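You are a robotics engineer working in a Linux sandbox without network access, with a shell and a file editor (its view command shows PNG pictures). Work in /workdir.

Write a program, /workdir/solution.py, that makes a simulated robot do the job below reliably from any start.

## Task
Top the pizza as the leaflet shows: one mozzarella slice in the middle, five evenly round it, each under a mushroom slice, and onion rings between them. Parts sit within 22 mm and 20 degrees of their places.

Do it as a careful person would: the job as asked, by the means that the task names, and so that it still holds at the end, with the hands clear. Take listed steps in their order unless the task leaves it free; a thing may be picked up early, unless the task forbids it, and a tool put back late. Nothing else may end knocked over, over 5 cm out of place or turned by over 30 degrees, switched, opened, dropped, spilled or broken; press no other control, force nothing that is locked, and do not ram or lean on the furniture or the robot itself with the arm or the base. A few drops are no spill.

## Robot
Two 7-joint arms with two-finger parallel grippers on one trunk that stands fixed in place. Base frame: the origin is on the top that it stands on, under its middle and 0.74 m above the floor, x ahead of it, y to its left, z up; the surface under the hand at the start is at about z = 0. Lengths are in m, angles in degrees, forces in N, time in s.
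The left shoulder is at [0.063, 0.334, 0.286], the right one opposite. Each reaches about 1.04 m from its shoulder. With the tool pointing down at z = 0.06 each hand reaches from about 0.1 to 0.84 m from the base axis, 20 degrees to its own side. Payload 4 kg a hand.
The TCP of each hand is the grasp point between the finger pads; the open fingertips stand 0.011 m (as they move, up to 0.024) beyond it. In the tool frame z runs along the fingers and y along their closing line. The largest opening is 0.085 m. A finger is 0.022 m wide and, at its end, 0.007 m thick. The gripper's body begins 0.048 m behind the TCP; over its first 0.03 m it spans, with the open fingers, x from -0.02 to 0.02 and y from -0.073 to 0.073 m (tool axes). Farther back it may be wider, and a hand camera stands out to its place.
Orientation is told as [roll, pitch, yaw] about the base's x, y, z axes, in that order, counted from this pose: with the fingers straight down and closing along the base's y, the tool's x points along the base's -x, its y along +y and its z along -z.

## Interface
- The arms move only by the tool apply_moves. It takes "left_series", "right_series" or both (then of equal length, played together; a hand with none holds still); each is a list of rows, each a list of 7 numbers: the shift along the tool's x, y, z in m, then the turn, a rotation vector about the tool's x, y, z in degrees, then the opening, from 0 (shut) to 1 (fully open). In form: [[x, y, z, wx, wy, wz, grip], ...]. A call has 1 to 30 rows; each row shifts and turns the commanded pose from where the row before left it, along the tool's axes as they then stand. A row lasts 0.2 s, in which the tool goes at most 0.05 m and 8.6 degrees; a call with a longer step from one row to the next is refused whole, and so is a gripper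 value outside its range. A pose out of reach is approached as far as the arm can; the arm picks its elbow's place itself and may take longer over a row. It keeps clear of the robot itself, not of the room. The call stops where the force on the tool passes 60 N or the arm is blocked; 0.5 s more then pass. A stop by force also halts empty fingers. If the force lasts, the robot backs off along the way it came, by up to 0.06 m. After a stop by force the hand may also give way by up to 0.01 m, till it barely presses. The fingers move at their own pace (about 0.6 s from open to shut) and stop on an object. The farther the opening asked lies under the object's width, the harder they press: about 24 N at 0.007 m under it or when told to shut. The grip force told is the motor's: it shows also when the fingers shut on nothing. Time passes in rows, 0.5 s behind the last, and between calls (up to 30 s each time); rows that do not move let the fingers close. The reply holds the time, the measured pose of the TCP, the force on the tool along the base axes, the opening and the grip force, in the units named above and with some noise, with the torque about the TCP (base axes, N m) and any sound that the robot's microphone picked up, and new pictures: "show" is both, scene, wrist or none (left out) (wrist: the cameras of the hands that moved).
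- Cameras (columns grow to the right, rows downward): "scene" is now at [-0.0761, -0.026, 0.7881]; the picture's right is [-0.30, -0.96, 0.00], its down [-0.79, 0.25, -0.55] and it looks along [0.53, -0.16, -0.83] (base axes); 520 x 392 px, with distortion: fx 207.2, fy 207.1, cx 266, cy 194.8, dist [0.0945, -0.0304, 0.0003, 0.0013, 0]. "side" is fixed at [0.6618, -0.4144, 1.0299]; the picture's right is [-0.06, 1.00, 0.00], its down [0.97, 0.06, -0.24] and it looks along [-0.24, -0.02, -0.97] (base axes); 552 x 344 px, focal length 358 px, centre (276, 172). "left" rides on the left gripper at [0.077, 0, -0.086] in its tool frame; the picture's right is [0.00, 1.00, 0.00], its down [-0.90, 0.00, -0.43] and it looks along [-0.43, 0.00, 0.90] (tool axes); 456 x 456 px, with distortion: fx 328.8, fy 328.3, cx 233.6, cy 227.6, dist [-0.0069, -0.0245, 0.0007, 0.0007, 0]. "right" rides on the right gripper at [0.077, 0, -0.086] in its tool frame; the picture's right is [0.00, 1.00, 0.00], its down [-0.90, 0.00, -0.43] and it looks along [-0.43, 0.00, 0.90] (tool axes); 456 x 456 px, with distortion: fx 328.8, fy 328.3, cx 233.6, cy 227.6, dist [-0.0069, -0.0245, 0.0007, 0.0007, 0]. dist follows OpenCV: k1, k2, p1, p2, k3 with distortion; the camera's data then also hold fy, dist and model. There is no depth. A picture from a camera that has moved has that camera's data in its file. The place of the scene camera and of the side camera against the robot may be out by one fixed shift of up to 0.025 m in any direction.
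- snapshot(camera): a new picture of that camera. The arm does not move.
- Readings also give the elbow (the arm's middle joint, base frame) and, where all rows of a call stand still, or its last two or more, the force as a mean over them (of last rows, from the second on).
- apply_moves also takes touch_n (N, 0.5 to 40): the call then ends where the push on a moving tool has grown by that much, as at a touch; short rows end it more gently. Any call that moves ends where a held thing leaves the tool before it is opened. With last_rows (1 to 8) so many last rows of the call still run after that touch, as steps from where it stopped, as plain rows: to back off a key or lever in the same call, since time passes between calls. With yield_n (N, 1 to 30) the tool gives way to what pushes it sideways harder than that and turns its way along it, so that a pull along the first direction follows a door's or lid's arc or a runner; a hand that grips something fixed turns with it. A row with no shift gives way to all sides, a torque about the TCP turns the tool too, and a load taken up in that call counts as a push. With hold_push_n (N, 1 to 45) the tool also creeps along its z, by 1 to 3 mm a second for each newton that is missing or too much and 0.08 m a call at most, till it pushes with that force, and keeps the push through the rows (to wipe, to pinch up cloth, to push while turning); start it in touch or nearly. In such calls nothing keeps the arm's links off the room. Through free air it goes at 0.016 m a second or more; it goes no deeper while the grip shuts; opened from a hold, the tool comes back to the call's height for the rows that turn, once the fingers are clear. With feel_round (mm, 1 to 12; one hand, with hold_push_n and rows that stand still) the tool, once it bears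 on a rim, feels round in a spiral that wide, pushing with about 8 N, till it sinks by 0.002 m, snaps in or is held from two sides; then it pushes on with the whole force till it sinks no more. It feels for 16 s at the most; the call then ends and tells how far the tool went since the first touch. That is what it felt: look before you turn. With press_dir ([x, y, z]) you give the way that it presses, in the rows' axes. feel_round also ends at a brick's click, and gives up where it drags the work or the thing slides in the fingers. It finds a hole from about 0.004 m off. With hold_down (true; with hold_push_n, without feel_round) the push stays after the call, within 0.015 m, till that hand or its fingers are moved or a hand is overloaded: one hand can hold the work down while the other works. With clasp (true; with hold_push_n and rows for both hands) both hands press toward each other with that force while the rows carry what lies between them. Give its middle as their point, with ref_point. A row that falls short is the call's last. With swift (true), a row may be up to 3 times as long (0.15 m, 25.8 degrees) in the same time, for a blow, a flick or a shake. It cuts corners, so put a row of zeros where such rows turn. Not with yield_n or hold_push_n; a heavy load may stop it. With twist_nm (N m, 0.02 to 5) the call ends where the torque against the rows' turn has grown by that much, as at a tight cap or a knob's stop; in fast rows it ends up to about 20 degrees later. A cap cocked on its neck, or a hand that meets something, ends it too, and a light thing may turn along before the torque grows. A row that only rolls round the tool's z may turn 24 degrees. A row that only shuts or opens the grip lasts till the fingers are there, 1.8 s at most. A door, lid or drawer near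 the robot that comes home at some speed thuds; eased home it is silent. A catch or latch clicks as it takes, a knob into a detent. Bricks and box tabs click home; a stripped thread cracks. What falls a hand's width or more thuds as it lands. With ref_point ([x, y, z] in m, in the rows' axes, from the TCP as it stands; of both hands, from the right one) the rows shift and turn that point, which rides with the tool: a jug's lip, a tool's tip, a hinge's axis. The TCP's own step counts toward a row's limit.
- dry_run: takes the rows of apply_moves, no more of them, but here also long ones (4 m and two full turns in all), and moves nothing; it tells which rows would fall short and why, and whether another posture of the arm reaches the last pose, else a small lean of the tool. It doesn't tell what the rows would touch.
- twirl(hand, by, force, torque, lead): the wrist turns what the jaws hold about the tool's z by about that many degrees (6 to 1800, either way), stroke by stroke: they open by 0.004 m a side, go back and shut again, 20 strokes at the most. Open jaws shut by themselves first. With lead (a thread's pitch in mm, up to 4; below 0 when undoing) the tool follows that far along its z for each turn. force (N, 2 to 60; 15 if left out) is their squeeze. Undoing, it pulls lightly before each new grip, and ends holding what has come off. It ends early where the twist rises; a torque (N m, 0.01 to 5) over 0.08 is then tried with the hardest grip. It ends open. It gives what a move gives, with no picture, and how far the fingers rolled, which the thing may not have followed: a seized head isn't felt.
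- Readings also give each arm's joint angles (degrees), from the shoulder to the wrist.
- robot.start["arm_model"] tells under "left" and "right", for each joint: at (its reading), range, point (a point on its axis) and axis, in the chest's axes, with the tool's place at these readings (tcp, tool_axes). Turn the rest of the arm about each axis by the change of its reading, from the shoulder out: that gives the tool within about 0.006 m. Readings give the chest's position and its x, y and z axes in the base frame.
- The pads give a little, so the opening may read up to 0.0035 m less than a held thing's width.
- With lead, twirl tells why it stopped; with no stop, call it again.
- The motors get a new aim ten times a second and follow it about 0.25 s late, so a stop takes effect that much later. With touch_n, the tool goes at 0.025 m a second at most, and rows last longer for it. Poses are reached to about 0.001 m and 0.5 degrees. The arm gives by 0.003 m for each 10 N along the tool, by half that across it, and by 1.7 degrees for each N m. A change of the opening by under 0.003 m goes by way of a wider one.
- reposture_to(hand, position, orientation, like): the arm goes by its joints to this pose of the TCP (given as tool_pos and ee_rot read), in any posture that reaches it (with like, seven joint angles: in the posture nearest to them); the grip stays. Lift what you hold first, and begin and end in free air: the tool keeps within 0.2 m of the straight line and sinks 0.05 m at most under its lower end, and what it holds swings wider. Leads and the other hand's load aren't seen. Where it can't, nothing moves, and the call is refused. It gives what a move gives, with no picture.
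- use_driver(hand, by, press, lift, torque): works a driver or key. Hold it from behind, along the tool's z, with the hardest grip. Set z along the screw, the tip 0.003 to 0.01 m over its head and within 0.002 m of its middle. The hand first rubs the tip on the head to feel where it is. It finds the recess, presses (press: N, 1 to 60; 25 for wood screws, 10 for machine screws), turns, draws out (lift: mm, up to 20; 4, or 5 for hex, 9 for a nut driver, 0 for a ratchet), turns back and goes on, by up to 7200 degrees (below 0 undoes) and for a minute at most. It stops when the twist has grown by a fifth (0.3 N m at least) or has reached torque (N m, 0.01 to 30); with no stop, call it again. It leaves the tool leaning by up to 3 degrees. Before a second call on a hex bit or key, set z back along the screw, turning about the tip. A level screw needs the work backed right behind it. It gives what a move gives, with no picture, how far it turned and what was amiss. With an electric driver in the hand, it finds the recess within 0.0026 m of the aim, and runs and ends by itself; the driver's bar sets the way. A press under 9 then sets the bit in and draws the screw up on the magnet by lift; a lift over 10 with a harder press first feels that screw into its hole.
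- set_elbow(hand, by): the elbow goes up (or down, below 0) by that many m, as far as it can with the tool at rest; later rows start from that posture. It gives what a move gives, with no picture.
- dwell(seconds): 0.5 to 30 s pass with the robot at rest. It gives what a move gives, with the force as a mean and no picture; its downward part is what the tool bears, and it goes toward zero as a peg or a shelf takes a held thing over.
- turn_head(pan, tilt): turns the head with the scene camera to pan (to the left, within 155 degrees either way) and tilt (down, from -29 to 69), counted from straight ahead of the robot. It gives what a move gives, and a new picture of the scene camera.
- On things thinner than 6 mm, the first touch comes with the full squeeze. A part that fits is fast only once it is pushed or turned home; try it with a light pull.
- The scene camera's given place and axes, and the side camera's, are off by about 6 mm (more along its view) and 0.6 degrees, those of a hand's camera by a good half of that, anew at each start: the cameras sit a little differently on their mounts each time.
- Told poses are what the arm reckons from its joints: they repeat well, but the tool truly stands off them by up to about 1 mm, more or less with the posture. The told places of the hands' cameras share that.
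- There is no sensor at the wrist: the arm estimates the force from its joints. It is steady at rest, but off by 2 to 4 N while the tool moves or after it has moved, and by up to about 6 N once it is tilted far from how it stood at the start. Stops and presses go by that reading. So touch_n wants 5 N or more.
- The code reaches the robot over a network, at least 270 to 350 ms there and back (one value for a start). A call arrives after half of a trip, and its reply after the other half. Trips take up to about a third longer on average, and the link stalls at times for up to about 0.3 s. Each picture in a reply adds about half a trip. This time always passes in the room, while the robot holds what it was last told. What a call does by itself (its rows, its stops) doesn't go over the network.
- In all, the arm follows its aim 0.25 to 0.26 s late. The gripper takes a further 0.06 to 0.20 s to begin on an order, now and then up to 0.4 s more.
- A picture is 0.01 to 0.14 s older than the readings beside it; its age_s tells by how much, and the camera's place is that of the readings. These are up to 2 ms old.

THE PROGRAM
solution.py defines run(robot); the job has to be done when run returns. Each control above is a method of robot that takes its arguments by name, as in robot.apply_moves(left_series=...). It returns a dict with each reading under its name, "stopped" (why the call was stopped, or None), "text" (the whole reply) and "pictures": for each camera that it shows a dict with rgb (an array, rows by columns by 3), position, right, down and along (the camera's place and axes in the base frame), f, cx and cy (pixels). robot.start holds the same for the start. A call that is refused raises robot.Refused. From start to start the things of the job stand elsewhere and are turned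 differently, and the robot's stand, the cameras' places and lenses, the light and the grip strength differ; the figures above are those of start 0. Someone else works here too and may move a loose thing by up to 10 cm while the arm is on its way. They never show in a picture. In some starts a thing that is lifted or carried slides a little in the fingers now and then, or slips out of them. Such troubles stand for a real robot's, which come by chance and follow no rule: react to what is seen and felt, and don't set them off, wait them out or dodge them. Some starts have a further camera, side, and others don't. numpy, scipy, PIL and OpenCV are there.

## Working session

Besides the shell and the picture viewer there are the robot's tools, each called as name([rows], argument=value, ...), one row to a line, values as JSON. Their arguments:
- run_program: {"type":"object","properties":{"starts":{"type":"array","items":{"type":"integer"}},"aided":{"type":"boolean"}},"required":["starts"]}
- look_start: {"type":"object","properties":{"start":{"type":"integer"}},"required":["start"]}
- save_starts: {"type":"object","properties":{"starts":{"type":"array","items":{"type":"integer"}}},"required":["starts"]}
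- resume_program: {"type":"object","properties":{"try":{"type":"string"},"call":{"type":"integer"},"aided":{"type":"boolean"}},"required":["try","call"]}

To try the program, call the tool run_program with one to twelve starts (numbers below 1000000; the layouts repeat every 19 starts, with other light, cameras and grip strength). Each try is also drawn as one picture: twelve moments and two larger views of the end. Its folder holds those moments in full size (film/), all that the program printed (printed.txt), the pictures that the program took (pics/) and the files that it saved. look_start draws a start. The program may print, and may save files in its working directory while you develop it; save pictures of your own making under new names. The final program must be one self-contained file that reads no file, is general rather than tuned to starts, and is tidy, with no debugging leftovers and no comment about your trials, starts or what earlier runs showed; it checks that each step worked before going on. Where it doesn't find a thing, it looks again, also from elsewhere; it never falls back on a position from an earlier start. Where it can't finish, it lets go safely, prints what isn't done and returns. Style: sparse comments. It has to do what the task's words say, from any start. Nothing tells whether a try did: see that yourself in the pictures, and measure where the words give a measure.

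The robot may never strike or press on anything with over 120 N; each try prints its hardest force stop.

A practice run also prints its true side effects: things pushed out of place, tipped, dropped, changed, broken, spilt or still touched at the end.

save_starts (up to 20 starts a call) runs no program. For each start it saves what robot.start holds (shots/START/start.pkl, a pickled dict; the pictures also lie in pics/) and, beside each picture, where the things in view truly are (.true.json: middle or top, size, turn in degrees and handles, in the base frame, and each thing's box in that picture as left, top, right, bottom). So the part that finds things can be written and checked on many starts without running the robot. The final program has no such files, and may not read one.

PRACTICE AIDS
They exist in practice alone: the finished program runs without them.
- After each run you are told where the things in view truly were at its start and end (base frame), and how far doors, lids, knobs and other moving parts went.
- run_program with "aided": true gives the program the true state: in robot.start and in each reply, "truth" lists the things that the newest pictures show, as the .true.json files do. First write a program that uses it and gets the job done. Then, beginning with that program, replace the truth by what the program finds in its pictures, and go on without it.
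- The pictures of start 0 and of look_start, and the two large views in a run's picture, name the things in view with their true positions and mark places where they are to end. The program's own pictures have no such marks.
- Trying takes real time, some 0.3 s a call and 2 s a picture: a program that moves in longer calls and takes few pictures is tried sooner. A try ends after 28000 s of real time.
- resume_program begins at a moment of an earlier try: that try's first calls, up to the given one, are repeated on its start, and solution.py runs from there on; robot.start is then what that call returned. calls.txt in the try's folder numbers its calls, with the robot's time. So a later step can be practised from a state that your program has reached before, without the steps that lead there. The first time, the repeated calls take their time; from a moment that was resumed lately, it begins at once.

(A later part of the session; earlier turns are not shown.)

```bash
cd /workdir && cat -n src/d_job.py | sed -n 380,720p
```

```text
   380	            LOG("PIZZA MOVED", ((centre - self.pizza) * 1000).round(), angle, "%.2f %.2f" % (scores.max(), scores[35]))  # DEV
   381	        self.parts = [carried(part, angle) if part in riders else part for part in self.parts]
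   382	        self.pizza, self.phase = centre, self.phase + angle
   383	
   384	    def pizza_unmoved(self, view):
   385	        offset, clear = sauce_edge(view, self.pizza, 0.02)
   386	        near = clear & (np.abs(offset) < 0.008)
   387	        LOG("   sauce edge", int(near.sum()), "of", int(clear.sum()))  # DEV
   388	        return near.sum() >= max(14, 0.7 * clear.sum())
   389	
   390	    def refind_pizza(self, hand):
   391	        """Looks for the pizza from higher up, with the part in the hand, and tells whether it was found."""
   392	        for _ in range(2):
   393	            above = hand.eased(hand.pose.raised(0.08))
   394	            if self.room_along(hand, [above]) < 0.003 or not hand.go(above, pace=0.03, look=True):
   395	                return False
   396	            view = hand.view()
   397	            centre, share = find_pizza(view, self.pizza, 0.16)
   398	            LOG("refind", (centre * 1000).round(1), "share %.2f" % share)  # DEV
   399	            if share > 0.3:
   400	                self.follow_pizza(centre, view)
   401	                return True
   402	        return False
   403	
   404	    # ------------------------------------------------------------ planning
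   405	
   406	    def finger_room(self, pose, part, width):
   407	        """Free distance beside fingers that hold the part."""
   408	        tips = fingertips(pose.position, pose.axes, width)
   409	        out = spread(tips, self.pizza)
   410	        gaps = [(out - PAN_R)[(out > CRUST_R) & (tips[:, 2] < RIM_Z)], (CRUST_R - out)[(out < CRUST_R) & (tips[:, 2] < CRUST_Z)]]
   411	        gaps += [spread(tips[tips[:, 2] < other.top[2]], other.top) - other.kind.radius for other in self.parts if other is not part]
   412	        return float(np.concatenate(gaps).min(initial=0.03))
   413	
   414	    def blocked(self, pose, part, width):
   415	        """How deep the fingertips would reach into what lies under and round the part."""
   416	        tips = np.vstack([fingertips(pose.position, pose.axes, width + spare) for spare in (0, 0.008)])
   417	        ground = np.maximum(np.interp(spread(tips, self.pizza), *PAN_PROFILE.T), part.lowest)
   418	        for other in self.parts:
   419	            if other is not part:
   420	                ground = np.maximum(ground, other.top[2] * (spread(tips, other.top) < other.kind.radius))
   421	        return max(0.0, (ground + 0.001 - tips[:, 2]).max())
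   422	
   423	    def grasp(self, hand, part, angle, near=0.0):
   424	        """The pose that grips the part across the given angle of its own, and what speaks against it."""
   425	        kind, normal, width = part.kind, part.axes[:, 2], part.kind.width(angle)
   426	        axes = part.axes @ turn(UP * angle) @ TOOL_DOWN
   427	        tip = part.top - normal * (kind.thick - kind.tip_gap)
   428	        pose, lean = hand.in_reach(hand.wound(tip + normal * tip_length(width), axes, near), tip)
   429	        if pose is None:
   430	            return None, np.inf
   431	        askew = abs(np.degrees(np.arcsin(pose.axes[:, 1] @ normal)))
   432	        dip = -((fingertips(pose.position, pose.axes, width) - tip) @ normal).min()
   433	        pose = pose.raised(max(0.0, dip - 0.0005), normal)
   434	        blocked = self.blocked(pose, part, width)
   435	        cost = lean / 3 + askew ** 2 / 2 + 2500 * blocked if lean < 22 and askew < 7 else np.inf
   436	        return pose.raised(min(blocked, 0.0035), normal), cost
   437	
   438	    def setdown(self, hand, held, goal, near=0.0):
   439	        """The pose that leaves a held part (given in the tool's axes) just over its goal."""
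   440	        axes = goal.axes @ held.axes.T
   441	        pose, lean = hand.in_reach(hand.wound(goal.top - axes @ held.top, axes, near), goal.top)
   442	        if pose is None:
   443	            return None, lean
   444	        tips = fingertips(pose.position, pose.axes, 2 * goal.kind.radius + 0.006)
   445	        return pose.raised(goal.lowest + 0.0007 - min(in_base(held, pose).lowest, tips[:, 2].min() - 0.001)), lean
   446	
   447	    def strain(self, hand, pose, part, angle):
   448	        """What speaks against holding the part in this pose."""
   449	        body = HAND_BALLS[HAND_BALLS[:, 2] < 0]
   450	        over_table = (pose.position[2] + body[:, :3] @ pose.axes[2] - body[:, 3]).min() - BOARD_Z
   451	        gap, beside = min(self.room_along(hand, [pose]), over_table), self.finger_room(pose, part, part.kind.width(angle))
   452	        if gap < 0.004:
   453	            return np.inf
   454	        return (max(0, 0.035 - gap) * 150 + max(0, 0.012 - beside) * 300 + max(0, 0.004 - beside) * 3000
   455	                + (abs(pose.twist) / 150) ** 2 + (max(0, abs(pose.twist) - 145) / 12) ** 2
   456	                + max(0, hand.span(pose) - 0.62) * 30)
   457	
   458	    def picks(self, hand, part):
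   459	        """Ways to grip a part, the best first: (cost, angle, pose)."""
   460	        found = []
   461	        for angle in range(0, 360, 15):
   462	            pose, cost = self.grasp(hand, part, angle)
   463	            if cost == np.inf:
   464	                continue
   465	            closing = pose.axes[:, 1]
   466	            toward_board = abs(closing @ unit(self.leaflet.facing + 90)) * (part.lowest < 0.005)
   467	            failed = sum((way @ closing) ** 8 for top, way in self.misgrips if apart(top, part.top) < 0.02)
   468	            cost += self.strain(hand, pose, part, angle) + 25 * abs(closing[2]) + 5 * toward_board + 8 * failed
   469	            if part.kind is MUSHROOM:
   470	                cost += 5 * (angle % 180 != 90) + 2 * (angle % 45 != 0)
   471	            if cost < np.inf:
   472	                found.append((cost, angle, pose))
   473	        return sorted(found, key=lambda choice: choice[0])
   474	
   475	    def plans(self, hand, part, slots):
   476	        picks = self.picks(hand, part)
   477	        if part.kind is ONION:
   478	            ways = [(*pick, spin - pick[1]) for pick in picks[:4] for spin in (0, 15, -15, 180, 195, 165)]
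   479	        else:
   480	            ways = [(*pick, 0) for pick in picks]
   481	        for slot in slots:
   482	            for cost, angle, pick, spin in ways:
   483	                place, lean = self.setdown(hand, in_tool(part, pick), self.target(slot, spin))
   484	                if lean < 30:
   485	                    total = (cost + self.strain(hand, place, part, angle) + lean / 5 + (lean / 12) ** 2
   486	                             + abs(place.twist - pick.twist) / 100 + 2.5 * (hand is not self.hand))
   487	                    if total < np.inf:
   488	                        yield Plan(total, hand, part, slot, angle, spin, pick, place)
   489	
   490	    def choose(self, parts, slots):
   491	        """The best plan that the arm can follow; pairs that leave nothing awkward for later go first."""
   492	        plans = [plan for hand in self.hands for part in parts for plan in self.plans(hand, part, slots)]
   493	        table = np.full((len(parts), len(slots)), 100.0)
   494	        for plan in plans:
   495	            cell = parts.index(plan.part), slots.index(plan.slot)
   496	            table[cell] = min(table[cell], plan.cost, 99)
   497	        pairs = set(zip(*linear_sum_assignment(table)))
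   498	        plans.sort(key=lambda plan: plan.cost + 3 * ((parts.index(plan.part), slots.index(plan.slot)) not in pairs))
   499	        refused = []
   500	        for plan in plans:
   501	            hand = plan.hand
   502	            if len(refused) > 14 or any(old.hand is hand and old.part is plan.part and old.slot is plan.slot
   503	                                        and abs(old.pick.twist - plan.pick.twist) < 25 for old in refused):
   504	                continue
   505	            stops = self.carry_stops(hand, plan.pick, plan.place, in_tool(plan.part, plan.pick))
   506	            carry = hand.path(plan.pick, *stops, plan.place)
   507	            gap, stops = self.route(hand, hand.pose, plan.pick)
   508	            if min(gap, self.room_along(hand, carry)) > 0.003:
   509	                self.use(hand)
   510	                if hand.can_follow(hand.path(hand.pose, *stops) + carry):
   511	                    return plan
   512	            refused.append(plan)
   513	        return None
   514	
   515	    def next_plan(self, slots):
   516	        """Parts that lie astray go first; those of another step go back to a board."""
   517	        kind, loose = slots[0].kind, self.loose()
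   518	        free = [part for part in self.parts if not self.covered(part)]
   519	        spares = [top for top in self.vacated if all(apart(top, part.top) > 0.06 for part in self.parts)]
   520	        for part in filter(self.on_pizza, free):
   521	            if part.kind is not kind and (part in loose and part.measured or any(map(part.covers, loose))):
   522	                plan = self.choose([part], [Slot(0, part.kind, apart(top, self.pizza), bearing(top - self.pizza) - self.phase,
   523	                                                 part.yaw - self.phase, BOARD_Z) for top in spares])
   524	                if plan is not None:
   525	                    return plan
   526	        parts = [part for part in loose if part.kind is kind and part in free]
   527	        strays = [part for part in parts if self.on_pizza(part) or part.tilt > 3 or abs(part.lowest - BOARD_Z) > 0.003]
   528	        return self.choose(strays, slots) or self.choose(parts, slots)
   529	
   530	    def carry_stops(self, hand, start, end, held):
   531	        """Carries low, just over the things that lie about."""
   532	        clear = max([BOARD_Z + CHEESE.thick] + [part.highest for part in self.parts]) + 0.013
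   533	        return [hand.eased(pose.raised(max(0.012, clear - in_base(held, pose).lowest))) for pose in (start, end)]
   534	
   535	    # ------------------------------------------------------------ handling
   536	
   537	    def aim(self, plan, opening):
   538	        """Hovers over the part and corrects the plan by the camera; tells whether the part is there."""
   539	        hand = plan.hand
   540	        for attempt in range(4):
   541	            part = plan.part
   542	            hover = plan.pick.raised(part.kind.thick + 0.009, part.axes[:, 2])
   543	            if not (hand.go(hover, pace=0.02, look=True) if attempt else self.travel(hand, hover, opening)):
   544	                self.misgrips.append((part.top, hover.axes[:, 1]))
   545	                return False
   546	            seen = sight(hand.view(), part, 0.02)
   547	            LOG("   hover", ((seen.top - part.top) * 1000).round(1), "%.1f" % wrap(seen.yaw - part.yaw), "score %.2f" % seen.score)  # DEV
   548	            if seen.score < 0.7:
   549	                return part.measured and seen.score > 0.35 and apart(seen.top, part.top) < 0.004
   550	            plan.part = seen if part.kind is MUSHROOM else replace(seen, axes=part.axes)
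   551	            self.parts[self.parts.index(part)] = plan.part
   552	            plan.pick = self.grasp(hand, plan.part, plan.angle, plan.pick.twist)[0]
   553	            if plan.pick is None or apart(seen.top, part.top) < 0.004:
   554	                return plan.pick is not None
   555	        return False
   556	
   557	    def pick(self, plan):
   558	        hand, kind, width = plan.hand, plan.part.kind, plan.part.kind.width(plan.angle)
   559	        opening = width + float(np.clip(self.finger_room(plan.pick, plan.part, width), 0.007, kind.spare))
   560	        if not self.aim(plan, opening):
   561	            print("The %s was not found as expected; looking again." % kind.name)
   562	            return False
   563	        part, normal = plan.part, plan.part.axes[:, 2]
   564	        short = hand.lower(plan.pick.raised(kind.thick + 0.004, normal), plan.pick)
   565	        if short < 0.004:
   566	            if short:
   567	                hand.go(hand.pose.raised(0.001, normal))
   568	            hand.set_fingers(width - kind.pinch)
   569	            LOG("   grip", hand.width, hand.squeeze)  # DEV
   570	            if hand.holds(kind):
   571	                self.parts.remove(part)
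   572	                if not self.on_pizza(part) and abs(part.lowest - BOARD_Z) < 0.001:
   573	                    self.vacated.append(part.top)
   574	                self.plan, self.held = plan, in_tool(part, hand.pose)
   575	                self.held.top[1] = 0.0
   576	                return True
   577	            hand.set_fingers(opening)
   578	        print("The %s could not be gripped; looking again." % kind.name)
   579	        self.misgrips.append((part.top, plan.pick.axes[:, 1]))
   580	        hand.go(plan.pick.raised(kind.thick + 0.009, normal), pace=0.01)
   581	        return False
   582	
   583	    def check_grip(self, hand, view):
   584	        """Follows a part that has slid in the fingers."""
   585	        expected = in_base(self.held, hand.pose)
   586	        seen = sight(view, expected, 0.02)
   587	        LOG("   in hand", (hand.pose.axes.T @ (seen.top - expected.top) * 1000).round(1), "%.1f" % wrap(seen.yaw - expected.yaw), "score %.2f" % seen.score)  # DEV
   588	        if seen.score > 0.7:
   589	            self.held = in_tool(seen if seen.kind is MUSHROOM else replace(seen, axes=expected.axes), hand.pose)
   590	
   591	    def carry(self, plan):
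   592	        """Takes the held part over its slot and returns the pose that sets it down, or None."""
   593	        hand, pose, checked = plan.hand, plan.place, plan.slot not in SLOTS
   594	        stops = self.carry_stops(hand, hand.pose, pose, self.held)
   595	        for _ in range(4):
   596	            if not hand.go(*stops, pace=0.03, look=True) or not hand.holds(self.held.kind):
   597	                return None
   598	            view = hand.view()
   599	            self.check_grip(hand, view)
   600	            if not checked and not self.pizza_unmoved(view):
   601	                checked = self.refind_pizza(hand)
   602	                if not checked:
   603	                    return None
   604	            pose = self.setdown(hand, self.held, self.target(plan.slot, plan.spin), pose.twist)[0]
   605	            if pose is None or self.room_along(hand, [pose]) < 0.003:
   606	                return None
   607	            stops = self.carry_stops(hand, pose, pose, self.held)[1:]
   608	            if np.linalg.norm(stops[0].position - hand.pose.position) < 0.012:
   609	                return pose
   610	        return None
   611	
   612	    def release(self, hand, pose):
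   613	        """Sets the held part down and tells whether it was still in the fingers."""
   614	        kind = self.held.kind
   615	        if hand.holds(kind):
   616	            hand.lower(pose.raised(0.010), pose)
   617	        LOG("   set", hand.width, hand.squeeze)  # DEV
   618	        landed, part = hand.holds(kind), in_base(self.held, hand.pose)
   619	        hand.set_fingers(kind.width(self.plan.angle) + 0.008)
   620	        self.held = None
   621	        if landed:
   622	            self.parts.append(Part(kind, at_height(part.top, self.usual_height(part)), turn(UP * part.yaw)))
   623	        return landed
   624	
   625	    def put_back(self):
   626	        hand, origin = self.plan.hand, self.plan.pick
   627	        if hand.holds(self.held.kind):
   628	            hand.go(*self.carry_stops(hand, hand.pose, origin, self.held), pace=0.03)
   629	        there = apart(hand.pose.position, origin.position) < 0.02
   630	        return self.release(hand, origin if there else hand.pose.raised(BOARD_Z - in_base(self.held, hand.pose).lowest))
   631	
   632	    def place(self, plan):
   633	        hand, kind = plan.hand, plan.part.kind
   634	        pose = self.carry(plan)
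   635	        if pose is None and hand.holds(kind):
   636	            print("The %s could not be taken to its place; putting it back." % kind.name)
   637	            self.misgrips.append((plan.part.top, plan.pick.axes[:, 1]))
   638	        if self.put_back() if pose is None else self.release(hand, pose):
   639	            self.tries[plan.slot] += pose is not None
   640	            return
   641	        print("The %s slipped out of the fingers; looking for it." % kind.name)
   642	        back = plan.pick.position - hand.pose.position
   643	        self.hunt(kind, hand.pose.position + back * min(1.0, 0.05 / (np.linalg.norm(back) + 1e-6)), lost=1)
   644	
   645	    # ------------------------------------------------------------ the whole
   646	
   647	    def prepare(self):
   648	        self.find_workplace()
   649	        for hand in self.hands:
   650	            hand.rest = self.choose_rest(hand)
   651	        for hand in self.hands:
   652	            hand.lift_elbow()
   653	            self.park(hand)
   654	        if CHEESE in self.boards:
   655	            self.survey(self.boards[CHEESE])
   656	        rough = self.pizza
   657	        self.check_pizza()
   658	        if apart(rough, self.pizza) < 0.04:
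   659	            self.scene_error = self.pizza - rough
   660	            self.leaflet.foot = self.leaflet.foot + self.scene_error
   661	            self.boards = {kind: spot + self.scene_error for kind, spot in self.boards.items()}
   662	
   663	    def work(self):
   664	        self.prepare()
   665	        step = looks = picks = failures = 0
   666	        while self.empty_slots():
   667	            if picks >= 3 * len(SLOTS) or failures >= 12:
   668	                raise Stuck("too many tries")
   669	            empty = self.empty_slots()
   670	            slots, kind = [slot for slot in empty if slot.step == empty[0].step], empty[0].kind
   671	            unseen = slots[0].step > step and len(self.known(kind)) < NEEDED[kind]
   672	            step = max(step, slots[0].step)
   673	            plan = None if unseen else self.next_plan(slots)
   674	            if plan is None:
   675	                self.search(kind, looks)
   676	                looks += 1
   677	            elif not plan.hand.calibrated and plan.hand.calibrations < 4:
   678	                spots = sorted([self.boards.get(kind, plan.part.top), self.pizza], key=lambda s: -min(len(self.marks(s)), 3))
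   679	                self.survey(spots[plan.hand.calibrations % 2], [plan.hand])
   680	                plan.hand.calibrations += 1
   681	            else:
   682	                LOG("PLAN", plan.hand.side, plan.part.kind.name, (plan.part.top * 1000).round(), "tilt %.0f" % plan.part.tilt, "angle", plan.angle, "slot", plan.slot.step, plan.slot.angle, "twist %.0f %.0f" % (plan.pick.twist, plan.place.twist), "lean %.1f %.1f" % (np.linalg.norm(lean_and_yaw(plan.pick.axes)[0]), np.linalg.norm(lean_and_yaw(plan.place.axes)[0])), "cost %.1f" % plan.cost)  # DEV
   683	                picks += 1
   684	                if self.pick(plan):
   685	                    looks = failures = 0
   686	                    self.place(plan)
   687	                    self.check_pizza()
   688	                else:
   689	                    failures += 1
   690	                    self.hunt(plan.part.kind, plan.part.top)
   691	                plan.hand.lift_elbow()
   692	
   693	    def finish(self):
   694	        if self.held is not None:
   695	            self.put_back()
   696	        if self.hand is not None:
   697	            self.park(self.hand)
   698	        missing = Counter(slot.kind.name for slot in self.empty_slots())
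   699	        for name, count in missing.items():
   700	            print("Not done: %d x %s not in place." % (count, name))
   701	        if not missing:
   702	            print("The pizza is topped.")
   703	
   704	
   705	def run(robot):
   706	    job = Job(robot)
   707	    try:
   708	        job.work()
   709	    except (Stuck, robot.Refused) as reason:
   710	        print("Stopping:", reason)
   711	    finally:  # DEV
   712	        FINISH(job)  # DEV
   713	    job.finish()
```

```bash
cd /workdir && cat -n src/b_see.py
```

```text
     1	# ---------------------------------------------------------------- shapes
     2	
     3	def edge(points):
     4	    """Middles and left normals of a line given in mm; the brighter side is on its left."""
     5	    points = np.asarray(points, float) / 1000
     6	    step = np.diff(points, axis=0)
     7	    normals = np.c_[-step[:, 1], step[:, 0]] / np.linalg.norm(step, axis=1)[:, None]
     8	    return np.c_[points[:-1] + step / 2, np.zeros(len(step)), normals, np.zeros(len(step))]
     9	
    10	
    11	def arc(centre, a, b, start, end, count, lean=0):
    12	    return (unit(np.linspace(start, end, count + 1)) * [a, b, 0] @ turn(UP * lean).T)[:, :2] + centre
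    13	
    14	
    15	def cheese_edges():
    16	    a = np.linspace(0, 360, 73)
    17	    r = 27 + 0.93 * unit(2 * a + 90)[:, 0] + 0.5 * unit(5 * a + 57)[:, 0]
    18	    return edge(unit(a)[:, :2] * r[:, None]) - [0, 0, 0.0012, 0, 0, 0]
    19	
    20	
    21	def mushroom_edges():
    22	    stem = [(-7, -9), (-7, -13), (-7, -17)], [(-5, -19.3), (0, -19.3), (5, -19.3)], [(7, -17), (7, -13), (7, -9)]
    23	    return np.vstack([edge(arc((0, -2.5), 20.5, 20, 5, 175, 26)),
    24	                      edge(arc((-12.6, -3.5), 5.8, 3.1, 360, 0, 14, 25)),
    25	                      edge(arc((12.6, -3.5), 5.8, 3.1, 360, 0, 14, -25)),
    26	                      *map(edge, stem)])
    27	
    28	
    29	def onion_edges():
    30	    return np.vstack([edge(arc((0, 0), 18.3, 18.3, 0, 360, 40)), edge(arc((0, 0), 14.7, 14.7, 360, 0, 32))])
    31	
    32	
    33	@dataclass(frozen=True, eq=False)
    34	class Kind:
    35	    name: str
    36	    edges: np.ndarray
    37	    radius: float
    38	    thick: float
    39	    shorter: float    # by how much it is smaller along its y than along its x
    40	    turns: int        # templates tried in a search
    41	    spare: float      # opening over its width, to come down round it
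    42	    pinch: float      # opening under its width, to hold it
    43	    tip_gap: float    # fingertips above its underside
    44	
    45	    def width(self, angle):
    46	        return 2 * self.radius - self.shorter * abs(unit(angle)[0])
    47	
    48	
    49	# The mushroom is soft: its pinch is firm enough to stall the fingers and too light to dent it.
    50	CHEESE = Kind("mozzarella slice", cheese_edges(), 0.0275, 0.010, 0.0, 1, 0.0170, 0.0050, 0.002)
    51	MUSHROOM = Kind("mushroom slice", mushroom_edges(), 0.0228, 0.009, 0.006, 30, 0.0134, 0.0061, 0.002)
    52	ONION = Kind("onion ring", onion_edges(), 0.0200, 0.010, 0.0, 1, 0.0160, 0.0050, 0.003)
    53	KINDS = (CHEESE, MUSHROOM, ONION)
    54	
    55	
    56	@dataclass(eq=False)
    57	class Part:
    58	    kind: Kind
    59	    top: np.ndarray   # middle of the upper face
    60	    axes: np.ndarray
    61	    score: float = 0.0
    62	    measured: bool = False  # its height and slant were seen, not assumed
    63	
    64	    @property
    65	    def yaw(self):
    66	        return bearing(self.axes[:, 0])
    67	
    68	    @property
    69	    def tilt(self):
    70	        return float(np.degrees(np.arccos(np.clip(self.axes[2, 2], -1, 1))))
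    71	
    72	    @property
    73	    def highest(self):
    74	        return self.top[2] + self.kind.radius * np.hypot(*self.axes[:2, 2])
    75	
    76	    @property
    77	    def lowest(self):
    78	        return 2 * self.top[2] - self.highest - self.kind.thick * self.axes[2, 2]
    79	
    80	    def covers(self, other):
    81	        return self.top[2] > other.top[2] + 0.003 and apart(self.top, other.top) < self.kind.radius + other.kind.radius - 0.004
    82	
    83	    def edges(self):
    84	        return self.top + self.kind.edges[:, :3] @ self.axes.T, self.kind.edges[:, 3:] @ self.axes.T
    85	
    86	    def moved(self, rotation, shift):
    87	        return replace(self, top=rotation @ self.top + shift, axes=rotation @ self.axes)
    88	
    89	
    90	# ---------------------------------------------------------------- pictures
    91	
    92	class View:
    93	    def __init__(self, picture, tool_axes=np.eye(3), mount=np.zeros(6)):
    94	        self.lens = picture
    95	        self.tool_axes = tool_axes
    96	        self.told = (np.array(picture["position"], float),
    97	                     np.array([picture[k] for k in ("right", "down", "along")], float).T)
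    98	        self.position, self.axes = self.pose(mount)
    99	        rgb = cv2.GaussianBlur(picture["rgb"].astype(np.float32), (0, 0), 0.7)
   100	        r, g, b = cv2.split(rgb)
   101	        self.light = np.log(0.25 * r + 0.35 * g + 0.4 * b + 20)
   102	        self.red = (r - g) / (r + g + 30)
   103	        self.pale = (b + 5) / (np.maximum(r, g) + 30)
   104	
   105	    def pose(self, mount):
   106	        """The camera's place and axes, corrected by its mount's shift (m) and turn (degrees)."""
   107	        position, axes = self.told
   108	        return position + self.tool_axes @ mount[:3], turn(self.tool_axes @ mount[3:]) @ axes
   109	
   110	    def project(self, points):
   111	        c = (points - self.position) @ self.axes
   112	        depth = np.maximum(c[..., 2], 1e-6)
   113	        x, y = c[..., 0] / depth, c[..., 1] / depth
   114	        r2 = x * x + y * y
   115	        k1, k2, p1, p2, k3 = self.lens.get("dist", np.zeros(5))
   116	        gain = 1 + r2 * (k1 + r2 * (k2 + r2 * k3))
   117	        u = self.lens["f"] * (x * gain + 2 * p1 * x * y + p2 * (r2 + 2 * x * x)) + self.lens["cx"]
   118	        v = self.lens.get("fy", self.lens["f"]) * (y * gain + p1 * (r2 + 2 * y * y) + 2 * p2 * x * y) + self.lens["cy"]
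   119	        rows, columns = self.light.shape
   120	        return u, v, (r2 < 2.8) & (u > 1) & (v > 1) & (u < columns - 2) & (v < rows - 2)
   121	
   122	    def shows(self, part):
   123	        """Whether the part's place is in a hand's picture, clear of its fingers."""
   124	        _, rows, inside = self.project(part.top + part.kind.radius * unit(np.arange(0.0, 360, 90)))
   125	        return inside.all() and rows.max() < 0.6 * len(self.light)
   126	
   127	    def sample(self, image, points):
   128	        u, v, inside = self.project(points)
   129	        return map_coordinates(image, [v * inside, u * inside], order=1), inside
   130	
   131	
   132	def grid(centre, z, half, step):
   133	    ticks = np.arange(-round(half / step), round(half / step) + 1) * step
   134	    x, y = np.meshgrid(centre[0] + ticks, centre[1] + ticks)
   135	    return np.dstack([x, y, np.full_like(x, z)])
   136	
   137	
   138	def slopes(view, image, points, soft):
   139	    """Directions in which a picture gets brighter, on a grid of points."""
   140	    flat, inside = view.sample(image, points)
   141	    gy, gx = np.gradient(cv2.GaussianBlur(flat, (0, 0), 0.7))
   142	    weight = cv2.erode(inside.astype(np.float32), np.ones((7, 7))) / (np.hypot(gx, gy) + soft)
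   143	    return np.dstack([gx * weight, gy * weight]).astype(np.float32)
   144	
   145	
   146	def correlate(field, edges, step, yaw=0):
   147	    rotation = turn(UP * yaw)
   148	    points, normals = edges[:, :3] @ rotation.T / step, edges[:, 3:] @ rotation.T
   149	    half = int(np.abs(points).max()) + 4
   150	    kernel = np.zeros((2 * half + 1, 2 * half + 1, 2), np.float32)
   151	    cells = np.rint(points).astype(int) + half
   152	    np.add.at(kernel, (cells[:, 1], cells[:, 0]), normals[:, :2] / len(edges))
   153	    padded = cv2.copyMakeBorder(field, half, half, half, half, cv2.BORDER_CONSTANT)
   154	    return cv2.matchTemplate(padded, cv2.GaussianBlur(kernel, (0, 0), 0.8), cv2.TM_CCORR)
   155	
   156	
   157	def peaks(score, least, spacing, most):
   158	    score = score.copy()
   159	    for _ in range(most):
   160	        row, column = np.unravel_index(score.argmax(), score.shape)
   161	        if score[row, column] < least:
   162	            return
   163	        yield row, column
   164	        cv2.circle(score, (int(column), int(row)), int(spacing), -1.0, -1)
   165	
   166	
   167	def nearest_edges(view, image, points, normals, reach):
   168	    """Per point: how far along its normal the picture rises most, and by how much per mm."""
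   169	    offsets = np.linspace(-reach, reach, 25)
   170	    step = offsets[1] - offsets[0]
   171	    profile, inside = view.sample(image, points[:, None] + offsets[:, None] * normals[:, None])
   172	    rise = np.gradient(profile, axis=1) * 0.001 / step
   173	    best = (rise * (1 - 0.4 * (offsets / reach) ** 2)).argmax(1)
   174	    i, k = np.arange(len(points)), np.clip(best, 1, len(offsets) - 2)
   175	    before, top, after = rise[i, k - 1], rise[i, k], rise[i, k + 1]
   176	    fine = np.clip(0.5 * (after - before) / np.maximum(2 * top - before - after, 1e-6), -1, 1)
   177	    return offsets[k] + fine * step, np.where(inside.all(1) & (best == k), top, 0)
   178	
   179	
   180	def agreement(part, view):
   181	    """How well the picture's edges follow the part's, from -1 to 1."""
   182	    points, normals = part.edges()
   183	    step = max(0.0006, np.linalg.norm(view.position - part.top) / view.lens["f"])
   184	    rises = []
   185	    for way in (normals, np.cross(normals, part.axes[:, 2])):
   186	        ahead, inside = view.sample(view.light, points + step * way)
   187	        behind, also = view.sample(view.light, points - step * way)
   188	        rises.append((ahead - behind) * inside * also)
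   189	    return float(np.mean(rises[0] / (np.hypot(*rises) + 0.03)))
   190	
   191	
   192	def fit(part, views, free=False):
   193	    """Draws the part onto its edges in the views; a free fit also finds its height and slant."""
   194	    points, normals = part.kind.edges[:, :3], part.kind.edges[:, 3:]
   195	    give = np.array([30, 30, 20, 30, 30, 40] if free else [30, 30, 0.1, 0.01, 0.01, 40])
   196	
   197	    def posed(q):
   198	        return replace(part, top=part.top + q[:3] / 1000, axes=turn([q[3], q[4], 0]) @ turn(UP * q[5]) @ part.axes)
   199	
   200	    def misfit(q):
   201	        trial, out = posed(q), [q / give]
   202	        for view, rays, weight in found:
   203	            camera, ways = (view.position - trial.top) @ trial.axes, rays @ trial.axes
   204	            hits = camera + ways * ((points[:, 2] - camera[2]) / ways[:, 2])[:, None]
   205	            error = ((hits - points) * normals).sum(1) / 0.0004
   206	            out.append(weight * error / (1 + error ** 2) ** 0.25)
   207	        return np.concatenate(out)
   208	
   209	    q = np.zeros(6)
   210	    for reach in (0.005,) * free + (0.0035, 0.0025, 0.0018):
   211	        (places, ways), found = posed(q).edges(), []
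   212	        for view in views:
   213	            offset, rise = nearest_edges(view, view.light, places, ways, reach)
   214	            found.append((view, places + offset[:, None] * ways - view.position, np.clip(rise / 0.1, 0, 1)))
   215	        q = least_squares(misfit, q, method="lm", max_nfev=80, xtol=1e-4, ftol=1e-4).x
   216	    return replace(posed(q), score=float(np.mean([agreement(posed(q), view) for view in views])))
   217	
   218	
   219	def with_turn(part, views):
   220	    """Finds how a slice of cheese is turned from the slight waves of its outline."""
   221	    model = np.hypot(*CHEESE.edges[:, :2].T)
   222	    angles = np.degrees(np.arctan2(CHEESE.edges[:, 1], CHEESE.edges[:, 0]))
   223	    yaws, misfit = np.arange(0, 360, 3), 0
   224	    for view in views:
   225	        offset, rise = nearest_edges(view, view.light, *part.edges(), 0.003)
   226	        weight = np.clip(rise / 0.1, 0, 1)[:, None]
   227	        basis = weight * np.c_[np.ones_like(angles), unit(angles)[:, :2]]
   228	        rest = weight * ((model - offset)[:, None] - np.interp(angles[:, None] - yaws, angles, model, period=360))
   229	        rest -= basis @ np.linalg.lstsq(basis, rest, rcond=None)[0]
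   230	        misfit = misfit + np.minimum(np.abs(rest), 0.001).sum(0)
   231	    return fit(replace(part, axes=part.axes @ turn(UP * yaws[misfit.argmin()])), views)
   232	
   233	
   234	def find_parts(view, kind, centre, z, half, least=0.5):
   235	    """Parts of a kind that lie about level, their tops near height z, within half of centre."""
   236	    step = 0.0012
   237	    points = grid(centre, z, half + 0.032, step)
   238	    field = slopes(view, view.light, points, 0.025)
   239	    yaws = np.arange(kind.turns) * 360 / kind.turns
   240	    scores = np.array([correlate(field, kind.edges, step, yaw) for yaw in yaws])
   241	    parts = []
   242	    for row, column in peaks(scores.max(0), 0.25, 0.018 / step, 12):
   243	        part = Part(kind, at_height(points[row, column], z), turn(UP * yaws[scores[:, row, column].argmax()]))
   244	        part = fit(part, [view])
   245	        if kind is CHEESE and part.score > 0.3:
   246	            part = with_turn(part, [view])
   247	        if part.score >= least and all(apart(part.top, other.top) > 0.015 for other in parts):
   248	            parts.append(part)
   249	    return parts
   250	
   251	
   252	def sight(view, part, reach):
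   253	    """The best match of a part near where it was."""
   254	    matches = [fit(part, [view])]
   255	    if matches[0].score < 0.8 and part.tilt < 3:
   256	        found = find_parts(view, part.kind, part.top, part.top[2], reach, 0.3)
   257	        matches += [new for new in found if apart(new.top, part.top) < reach]
   258	    return max(matches, key=lambda match: match.score)
   259	
   260	
   261	def still_there(part, views):
   262	    again = fit(part, views)
   263	    return again.score > 0.6 and apart(again.top, part.top) < 0.005
   264	
   265	
   266	def onto_level(view, points, z):
   267	    """Where the camera's rays through the points meet the level z."""
   268	    rays = points - view.position
   269	    return view.position + rays * (z - view.position[2]) / rays[..., 2:]
   270	
   271	
   272	def find_strays(views, kind, centre, half):
   273	    """Parts of a kind at any height and slant, from views of different sides."""
   274	    step, centre = 0.0015, at_height(centre, 0.02)
   275	    plane = grid(centre, centre[2], half + 0.04, step)
   276	    fields = [slopes(view, view.light, plane, 0.025) for view in views]
   277	    places = np.array([grid(centre, z, half, step) for z in np.arange(0.008, 0.046, 0.003)])
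   278	    cells = [np.clip(np.rint((onto_level(view, places, centre[2]) - plane[0, 0]) / step).astype(int), 0, len(plane) - 1)
   279	             for view in views]
   280	    cells = [cell[..., 1] * len(plane) + cell[..., 0] for cell in cells]
   281	    slants = [np.zeros(3), *(17 * unit(np.arange(0, 360, 60))), *(33 * unit(np.arange(0, 360, 30)))]
   282	    shapes = [turn(slant) @ turn(UP * 360 * i / kind.turns) for slant in slants for i in range(kind.turns)]
   283	    best, which = np.zeros(places.shape[:3], np.float32), np.zeros(places.shape[:3], int)
   284	    for number, axes in enumerate(shapes):
   285	        score = 0
   286	        for view, field, cell in zip(views, fields, cells):
   287	            points, normals = Part(kind, centre, axes).edges()
   288	            outline = np.c_[onto_level(view, points, centre[2]) - centre, normals]
   289	            score = score + correlate(field, outline, step).ravel()[cell] / len(views)
   290	        which[score > best] = number
   291	        best = np.maximum(best, score)
   292	    parts = []
   293	    for row, column in peaks(best.max(0), 0.2, 0.012 / step, 10):
   294	        layer = best[:, row, column].argmax()
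   295	        part = Part(kind, places[layer, row, column], shapes[which[layer, row, column]])
   296	        part = fit(part, views, free=True)
   297	        if kind is CHEESE and part.score > 0.3:
   298	            part = fit(with_turn(part, views), views, free=True)
   299	        parts.append(replace(part, measured=True))
   300	    kept = []
   301	    for part in sorted(parts, key=lambda part: -part.score):
   302	        if not any(np.linalg.norm(part.top - better.top) < 0.008
   303	                   or part.top[2] > better.top[2] and apart(part.top, better.top) < 0.7 * kind.radius for better in kept):
   304	            kept.append(part)
   305	    return kept
   306	
   307	
   308	SAUCE_EDGE = edge(arc((0, 0), SAUCE_R * 1000, SAUCE_R * 1000, 0, 360, 180))
   309	
   310	
   311	def sauce_edge(view, centre, reach):
   312	    """Outward offsets of the sauce's edge from where it should be, and where that edge is clear."""
   313	    points, inward = at_height(centre, SAUCE_Z + 0.001) + SAUCE_EDGE[:, :3], SAUCE_EDGE[:, 3:]
   314	    offset, rise = nearest_edges(view, view.red, points, inward, reach)
   315	    places = points + offset[:, None] * inward
   316	    brighter = view.sample(view.light, places - 0.005 * inward)[0] - view.sample(view.light, places + 0.005 * inward)[0]
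   317	    return -offset, (rise > 0.02) & (brighter > 0.1)
   318	
   319	
   320	def find_pizza(view, near, half, step=0.003):
   321	    """The pizza's middle and the share of the sauce's edge that was seen."""
   322	    points = grid(near, SAUCE_Z, half + SAUCE_R, step)
   323	    score = correlate(slopes(view, view.red, points, 0.03), SAUCE_EDGE, step)
   324	    centre = points[np.unravel_index(score.argmax(), score.shape)]
   325	    outward = -SAUCE_EDGE[:, 3:5]
   326	    for reach in (0.012, 0.008):
   327	        offset, clear = sauce_edge(view, centre, reach)
   328	        if clear.sum() < 20:
   329	            return centre, 0.0
   330	        shift = least_squares(lambda q: (outward @ q[:2] + q[2] - offset)[clear], np.zeros(3),
   331	                              loss="soft_l1", f_scale=0.002).x
   332	        centre = centre + [shift[0], shift[1], 0]
   333	    return centre, float(np.mean(clear & (np.abs(outward @ shift[:2] + shift[2] - offset) < 0.005)))
   334	
   335	
   336	@dataclass
   337	class Leaflet:
   338	    foot: np.ndarray  # middle of its lower edge
   339	    facing: float     # the way that its reader looks, in degrees
   340	
   341	    def points(self, right, up):
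   342	        rise = unit(self.facing) * np.cos(np.radians(LEAFLET_SLOPE)) + UP * np.sin(np.radians(LEAFLET_SLOPE))
   343	        return self.foot + np.multiply.outer(right, unit(self.facing - 90)) + np.multiply.outer(up, rise)
   344	
   345	
   346	def find_leaflet(view, pizza):
   347	    """Fits the leaflet by its red drawings and by its lower border against the table."""
   348	    drawings = np.array([(-0.150, 0.172), (-0.049, 0.172), (0.052, 0.172), (0.151, 0.172),
   349	                         (-0.150, 0.050), (-0.024, 0.066), (0.127, 0.060)])
   350	    spots = (drawings[:, None] + 0.022 * unit(np.arange(0, 360, 60))[:, :2]).reshape(-1, 2)
   351	    w, along, up = LEAFLET_W / 2, np.linspace(-0.19, 0.19, 24), np.linspace(0.01, 0.12, 6)
   352	
   353	    def border(inset):
   354	        return np.vstack([np.c_[along, 0 * along + inset], np.c_[0 * up + w - inset, up], np.c_[0 * up - w + inset, up]])
   355	
   356	    marks = [spots, border(0.006), border(-0.008), np.c_[along, 0 * along + 0.122]]
   357	    cuts = np.cumsum([len(m) for m in marks])[:-1]
   358	    marks = np.vstack(marks)
   359	
   360	    def leaflet(q):
   361	        return Leaflet(at_height(pizza, 0) + unit(q[0]) * q[1] / 100 + unit(q[0] - 90) * q[2] / 100, q[0])
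   362	
   363	    def likeness(points):
   364	        red, inside = view.sample(view.red, points)
   365	        red = np.split(np.clip(red, 0, 0.3) * inside, cuts, -1)
   366	        pale = np.split(view.sample(view.pale, points)[0] * inside, cuts, -1)
   367	        return np.minimum(red[0].mean(-1) - (red[1].mean(-1) + red[3].mean(-1)) / 2, 0.2), (pale[1] - pale[2]).mean(-1)
   368	
   369	    places = np.array([(d, s) for d in np.arange(15, 32) for s in np.arange(-14, 15, 2)], float)
   370	    tries = []
   371	    for facing in np.arange(0.0, 360, 3):
   372	        shifts = (places[:, :1] * unit(facing) + places[:, 1:] * unit(facing - 90)) / 100
   373	        score = sum(likeness(leaflet([facing, 0, 0]).points(*marks.T) + shifts[:, None]))
   374	        tries.append((score.max(), facing, *places[score.argmax()]))
   375	    start = np.array(max(tries)[1:])
   376	    best = minimize(lambda q: -sum(likeness(leaflet(q).points(*marks.T))), start, method="Nelder-Mead",
   377	                    options={"initial_simplex": np.vstack([start, start + np.eye(3)])}).x
   378	    return leaflet(best), min(likeness(leaflet(best).points(*marks.T)))
   379	
   380	
```

```bash
cd /workdir && grep -n "PLAN right mush" runs/018_start23/log.txt; ls runs/018_start23; grep -n -B22 -A40 "grip 0.0384" runs/018_start23/log.txt | cut -c1-220
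```

```text
201:PLAN right mushroom slice [ 539. -522.   21.] tilt 0 angle 270 slot 3 288 twist -27 -37 lean 0.0 0.0 cost 0.2
230:PLAN right mushroom slice [ 590. -470.   21.] tilt 0 angle 90 slot 3 144 twist -13 -9 lean 0.0 0.0 cost 0.1
259:PLAN right mushroom slice [ 588. -569.   21.] tilt 0 angle 270 slot 3 0 twist 43 32 lean 0.0 0.0 cost 0.2
277:PLAN right mushroom slice [ 642. -514.   21.] tilt 0 angle 270 slot 3 0 twist 50 32 lean 0.0 0.0 cost 0.3
306:PLAN right mushroom slice [ 542. -422.   21.] tilt 0 angle 90 slot 3 72 twist -83 -83 lean 0.0 0.0 cost 0.6
347:PLAN right mushroom slice [ 392. -209.   29.] tilt 2 angle 90 slot 3 72 twist -82 -87 lean 1.5 0.0 cost 1.3
377:PLAN right mushroom slice [ 491. -474.   21.] tilt 0 angle 90 slot 3 216 twist 82 80 lean 0.0 0.0 cost 0.6
407:PLAN right mushroom slice [ 382. -182.   29.] tilt 0 angle 270 slot 0 72.68275052901782 twist 92 66 lean 0.0 0.0 cost 0.8
448:PLAN right mushroom slice [302. -39.  21.] tilt 0 angle 270 slot 3 72 twist 66 93 lean 0.0 0.0 cost 0.8
467:PLAN right mushroom slice [302. -38.  22.] tilt 10 angle 180 slot 3 72 twist -24 3 lean 9.6 0.0 cost 6.6
calls.txt
film
film.png
kept.pkl
log.txt
pics
printed.txt
solution.py
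432-PIC 69
433-INSPECT mushroom slice [ 390. -204.   19.] [(345, -261, 28, 3, 0.9), (470, -193, 29, 5, 0.9), (357, -259, 26, 42, 0.55), (463, -203, 24, 21, 0.52), (469, -253, 46, 24, 0.51), (344, -245, 26, 33, 0.5), (471, -179, 8, 
434-   GONE [ 390. -204.   19.]
435-   mozzarella slice [(383, -181, 20, -46, 0.95), (416, -243, 20, -42, 0.94), (470, -194, 20, -45, 0.95), (344, -259, 20, -51, 0.86), (406, -321, 20, -50, 0.91)]
436-   onion ring []
437-dry run: every row is in reach
438-right at [ 408. -306.  190.] tw -40 miss [ 0.6 -0.4  0.2] 0.4 q [  0  14  -5 114   2  52 -41] sw 2 t 503.4 
439-PIC 70
440-dry run: every row is in reach
441-right at [ 408. -306.  190.] tw 80 miss [-0.3 -0.6  0.7] 0.1 q [-21  16 -30 113  10  53  70] sw 10 t 508.7 
442-PIC 71
443-INSPECT mushroom slice [ 408. -306.   29.] [(485, -282, 29, 3, 0.92), (345, -261, 28, 2, 0.91), (407, -322, 29, 2, 0.91), (474, -276, 25, 27, 0.58), (407, -310, 21, 9, 0.56), (347, -244, 8, 44, 0.54), (477, -294, 26,
444-   GONE [ 408. -306.   29.]
445-   mozzarella slice [(416, -244, 20, -45, 0.95), (483, -281, 20, -53, 0.94)]
446-   onion ring []
447-dry run: every row is in reach
448-PLAN right mushroom slice [302. -39.  21.] tilt 0 angle 270 slot 3 72 twist 66 93 lean 0.0 0.0 cost 0.8
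449-dry run: every row is in reach
450-right at [302. -39.  54.] tw 66 miss [ 0.2  0.4 -0.3] 0.1 q [ 30  37 -28 118  32  33  36] sw 18 t 519.3 
451-PIC 72
452-   hover [-0.3 -0.5  0. ] 0.2 score 0.92
453-right at [301. -39.  36.] tw 67 miss [-0. -0. -0.] 0.1 q [ 32  39 -26 118  34  30  35] sw 17 t 522.3 
454:   grip 0.0384 29.1
455-The mushroom slice could not be gripped; looking again.
456-right at [301. -39.  54.] tw 67 miss [-0.1 -0.4 -0.6] 0.1 q [ 30  37 -28 118  32  33  36] sw 18 t 526.6 
457-dry run: every row is in reach
458-right at [301. -39. 190.] tw 80 miss [ 0.3 -0.   0.4] 0.1 q [ 17  24 -45 108  20  56  60] sw 19 t 529.3 
459-PIC 73
460-dry run: every row is in reach
461-right at [301. -39. 190.] tw -40 miss [ 0.4 -0.3 -0.1] 0.4 q [ 38  18 -16 109   6  53 -45] sw 6 t 534.7 
462-PIC 74
463-INSPECT mushroom slice [301. -39.  21.] [(302, -38, 22, 10, 0.75), (363, -134, 10, 2, 0.53), (379, -129, 11, 6, 0.5)]
464-   mozzarella slice []
465-   onion ring []
466-dry run: every row is in reach
467-PLAN right mushroom slice [302. -38.  22.] tilt 10 angle 180 slot 3 72 twist -24 3 lean 9.6 0.0 cost 6.6
468-dry run: every row is in reach
469-right at [296. -39.  56.] tw -24 miss [ 0.2 -0.   0.1] 0.3 q [ 53  30  -4 126  29  20 -57] sw 3 t 544.2 
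470-PIC 75
471-   hover [-0.8 -0.1 -0. ] 1.3 score 0.87
472-right at [298. -39.  38.] tw -23 miss [-0.6 -0.3 -0.3] 0.3 q [ 55  33  -2 127  31  16 -58] sw 2 t 547.1 
473-   grip 0.0358 12.0
474-right at [ 381. -181.   67.] tw 3 miss [ 1.   0.3 -0.5] 0.3 q [  8  32 -22 122  22  30 -18] sw 12 t 552.5 
475-PIC 76
476-   in hand [-1.1 -0.4  0. ] 0.5 score 0.63
477-   sauce edge 49 of 50
478-right at [ 381. -181.   46.] tw 2 miss [-0.1  0.1  0.4] 0.3 q [ 11  34 -19 123  25  27 -21] sw 11 t 555.8 
479-   set 0.0358 12.3
480-dry run: every row is in reach
481-right at [ 417. -247.  250.] tw 3 miss [ 0.5 -0.3  0.2] 0.5 q [ -8  13 -26 104   6  64  -2] sw 7 t 560.0 
482-PIC 77
483-pizza [ 417.3 -247.3   10. ] share 0.97
484-   mozzarella slice [(417, -243, 20, -44, 0.94), (385, -181, 20, -40, 0.93), (470, -194, 20, -46, 0.94), (344, -259, 20, -53, 0.9), (484, -281, 20, -51, 0.93), (406, -321, 20, -52, 0.84)]
485-   mushroom slice [(381, -182, 29, 29, 0.71)]
486-   onion ring []
487-DROP belief [  3. -33.   0.] 0 blind
488-dry run: every row is in reach
489-PLAN right onion ring [ 641. -420.   22.] tilt 0 angle 180 slot 4 108 twist 26 45 lean 0.0 0.0 cost 2.5
490-dry run: every row is in reach
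491-right at [ 641. -420.   57.] tw 26 miss [-0.4 -2.   0.2] 0.2 q [-18  53 -18  73  17  56  15] sw 15 t 565.8 
492-PIC 78
493-   hover [-0.6  0.3  0. ] 6.2 score 0.94
494-right at [ 640. -419.   38.] tw 26 miss [-0.1  0.3 -0.5] 0.2 q [-18  55 -17  74  18  54  15] sw 15 t 568.6 
```

```bash
cd /workdir && head -5 runs/018_start23/calls.txt | cut -c1-300; wc -l runs/018_start23/calls.txt; cat src/x_shift.py; cat src/dev.py
```

```text
1 7.2 s apply_moves
2 14.1 s apply_moves
3 15.2 s apply_moves
4 15.6 s dry_run
5 18.1 s apply_moves
314 runs/018_start23/calls.txt


_next_plan, _unmoved, _pick = Job.next_plan, Job.pizza_unmoved, Job.pick
_state = {"shifted": False, "blind": False}


def _shifting_plan(self, slots):
    rng = _state.setdefault("rng", np.random.default_rng(int(abs(self.robot.start["pictures"]["scene"]["rgb"].sum())) % 100000))
    if _state.get("picked") and rng.random() < 0.45 and not any(map(self.on_pizza, self.loose())):
        shift = rng.uniform(0.02, 0.1) * unit(self.leaflet.facing + rng.uniform(70, 290))
        angle = rng.uniform(-15, 15) * (len(self.empty_slots()) < 14) * (rng.random() < 0.5)
        if all(apart(p.top, self.pizza + shift) > PAN_R + 0.005 for p in self.parts if not self.on_pizza(p)):
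            r = turn(UP * angle)
            self.parts = [p.moved(r, self.pizza + shift - r @ self.pizza) if self.on_pizza(p) else p for p in self.parts]
            self.pizza, self.phase = self.pizza + shift, self.phase + angle
            _state["blind"] = rng.random() < 0.4
            LOG("DROP belief", (shift * 1000).round(), round(angle), "blind" * _state["blind"])
    _state["picked"] = False
    return _next_plan(self, slots)


def _blind(self, view):
    blind, _state["blind"] = _state["blind"], False
    return blind or _unmoved(self, view)


def _picked(self, plan):
    _state["picked"] = _pick(self, plan)
    return _state["picked"]


Job.next_plan, Job.pizza_unmoved, Job.pick = _shifting_plan, _blind, _picked


_LOG = open("log.txt", "w")
_KEPT = []


def LOG(*a):
    print(*a, file=_LOG, flush=True)


def KEEP(hand, picture):
    _KEPT.append(dict(picture, tool=(hand.pose.position, hand.pose.axes), mount=hand.mount.copy(), side=hand.side, width=hand.width, truth=hand.reply.get("truth")))
    LOG("PIC", len(_KEPT) - 1)


def FINISH(job):
    import pickle
    pickle.dump(_KEPT, open("kept.pkl", "wb"))


_print = print


def print(*a, **k):
    if "file" in k or "look" not in str(a[0]):
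        _print(*a, **k)
    if "file" not in k:
        _print(*a, file=_LOG, flush=True)
```

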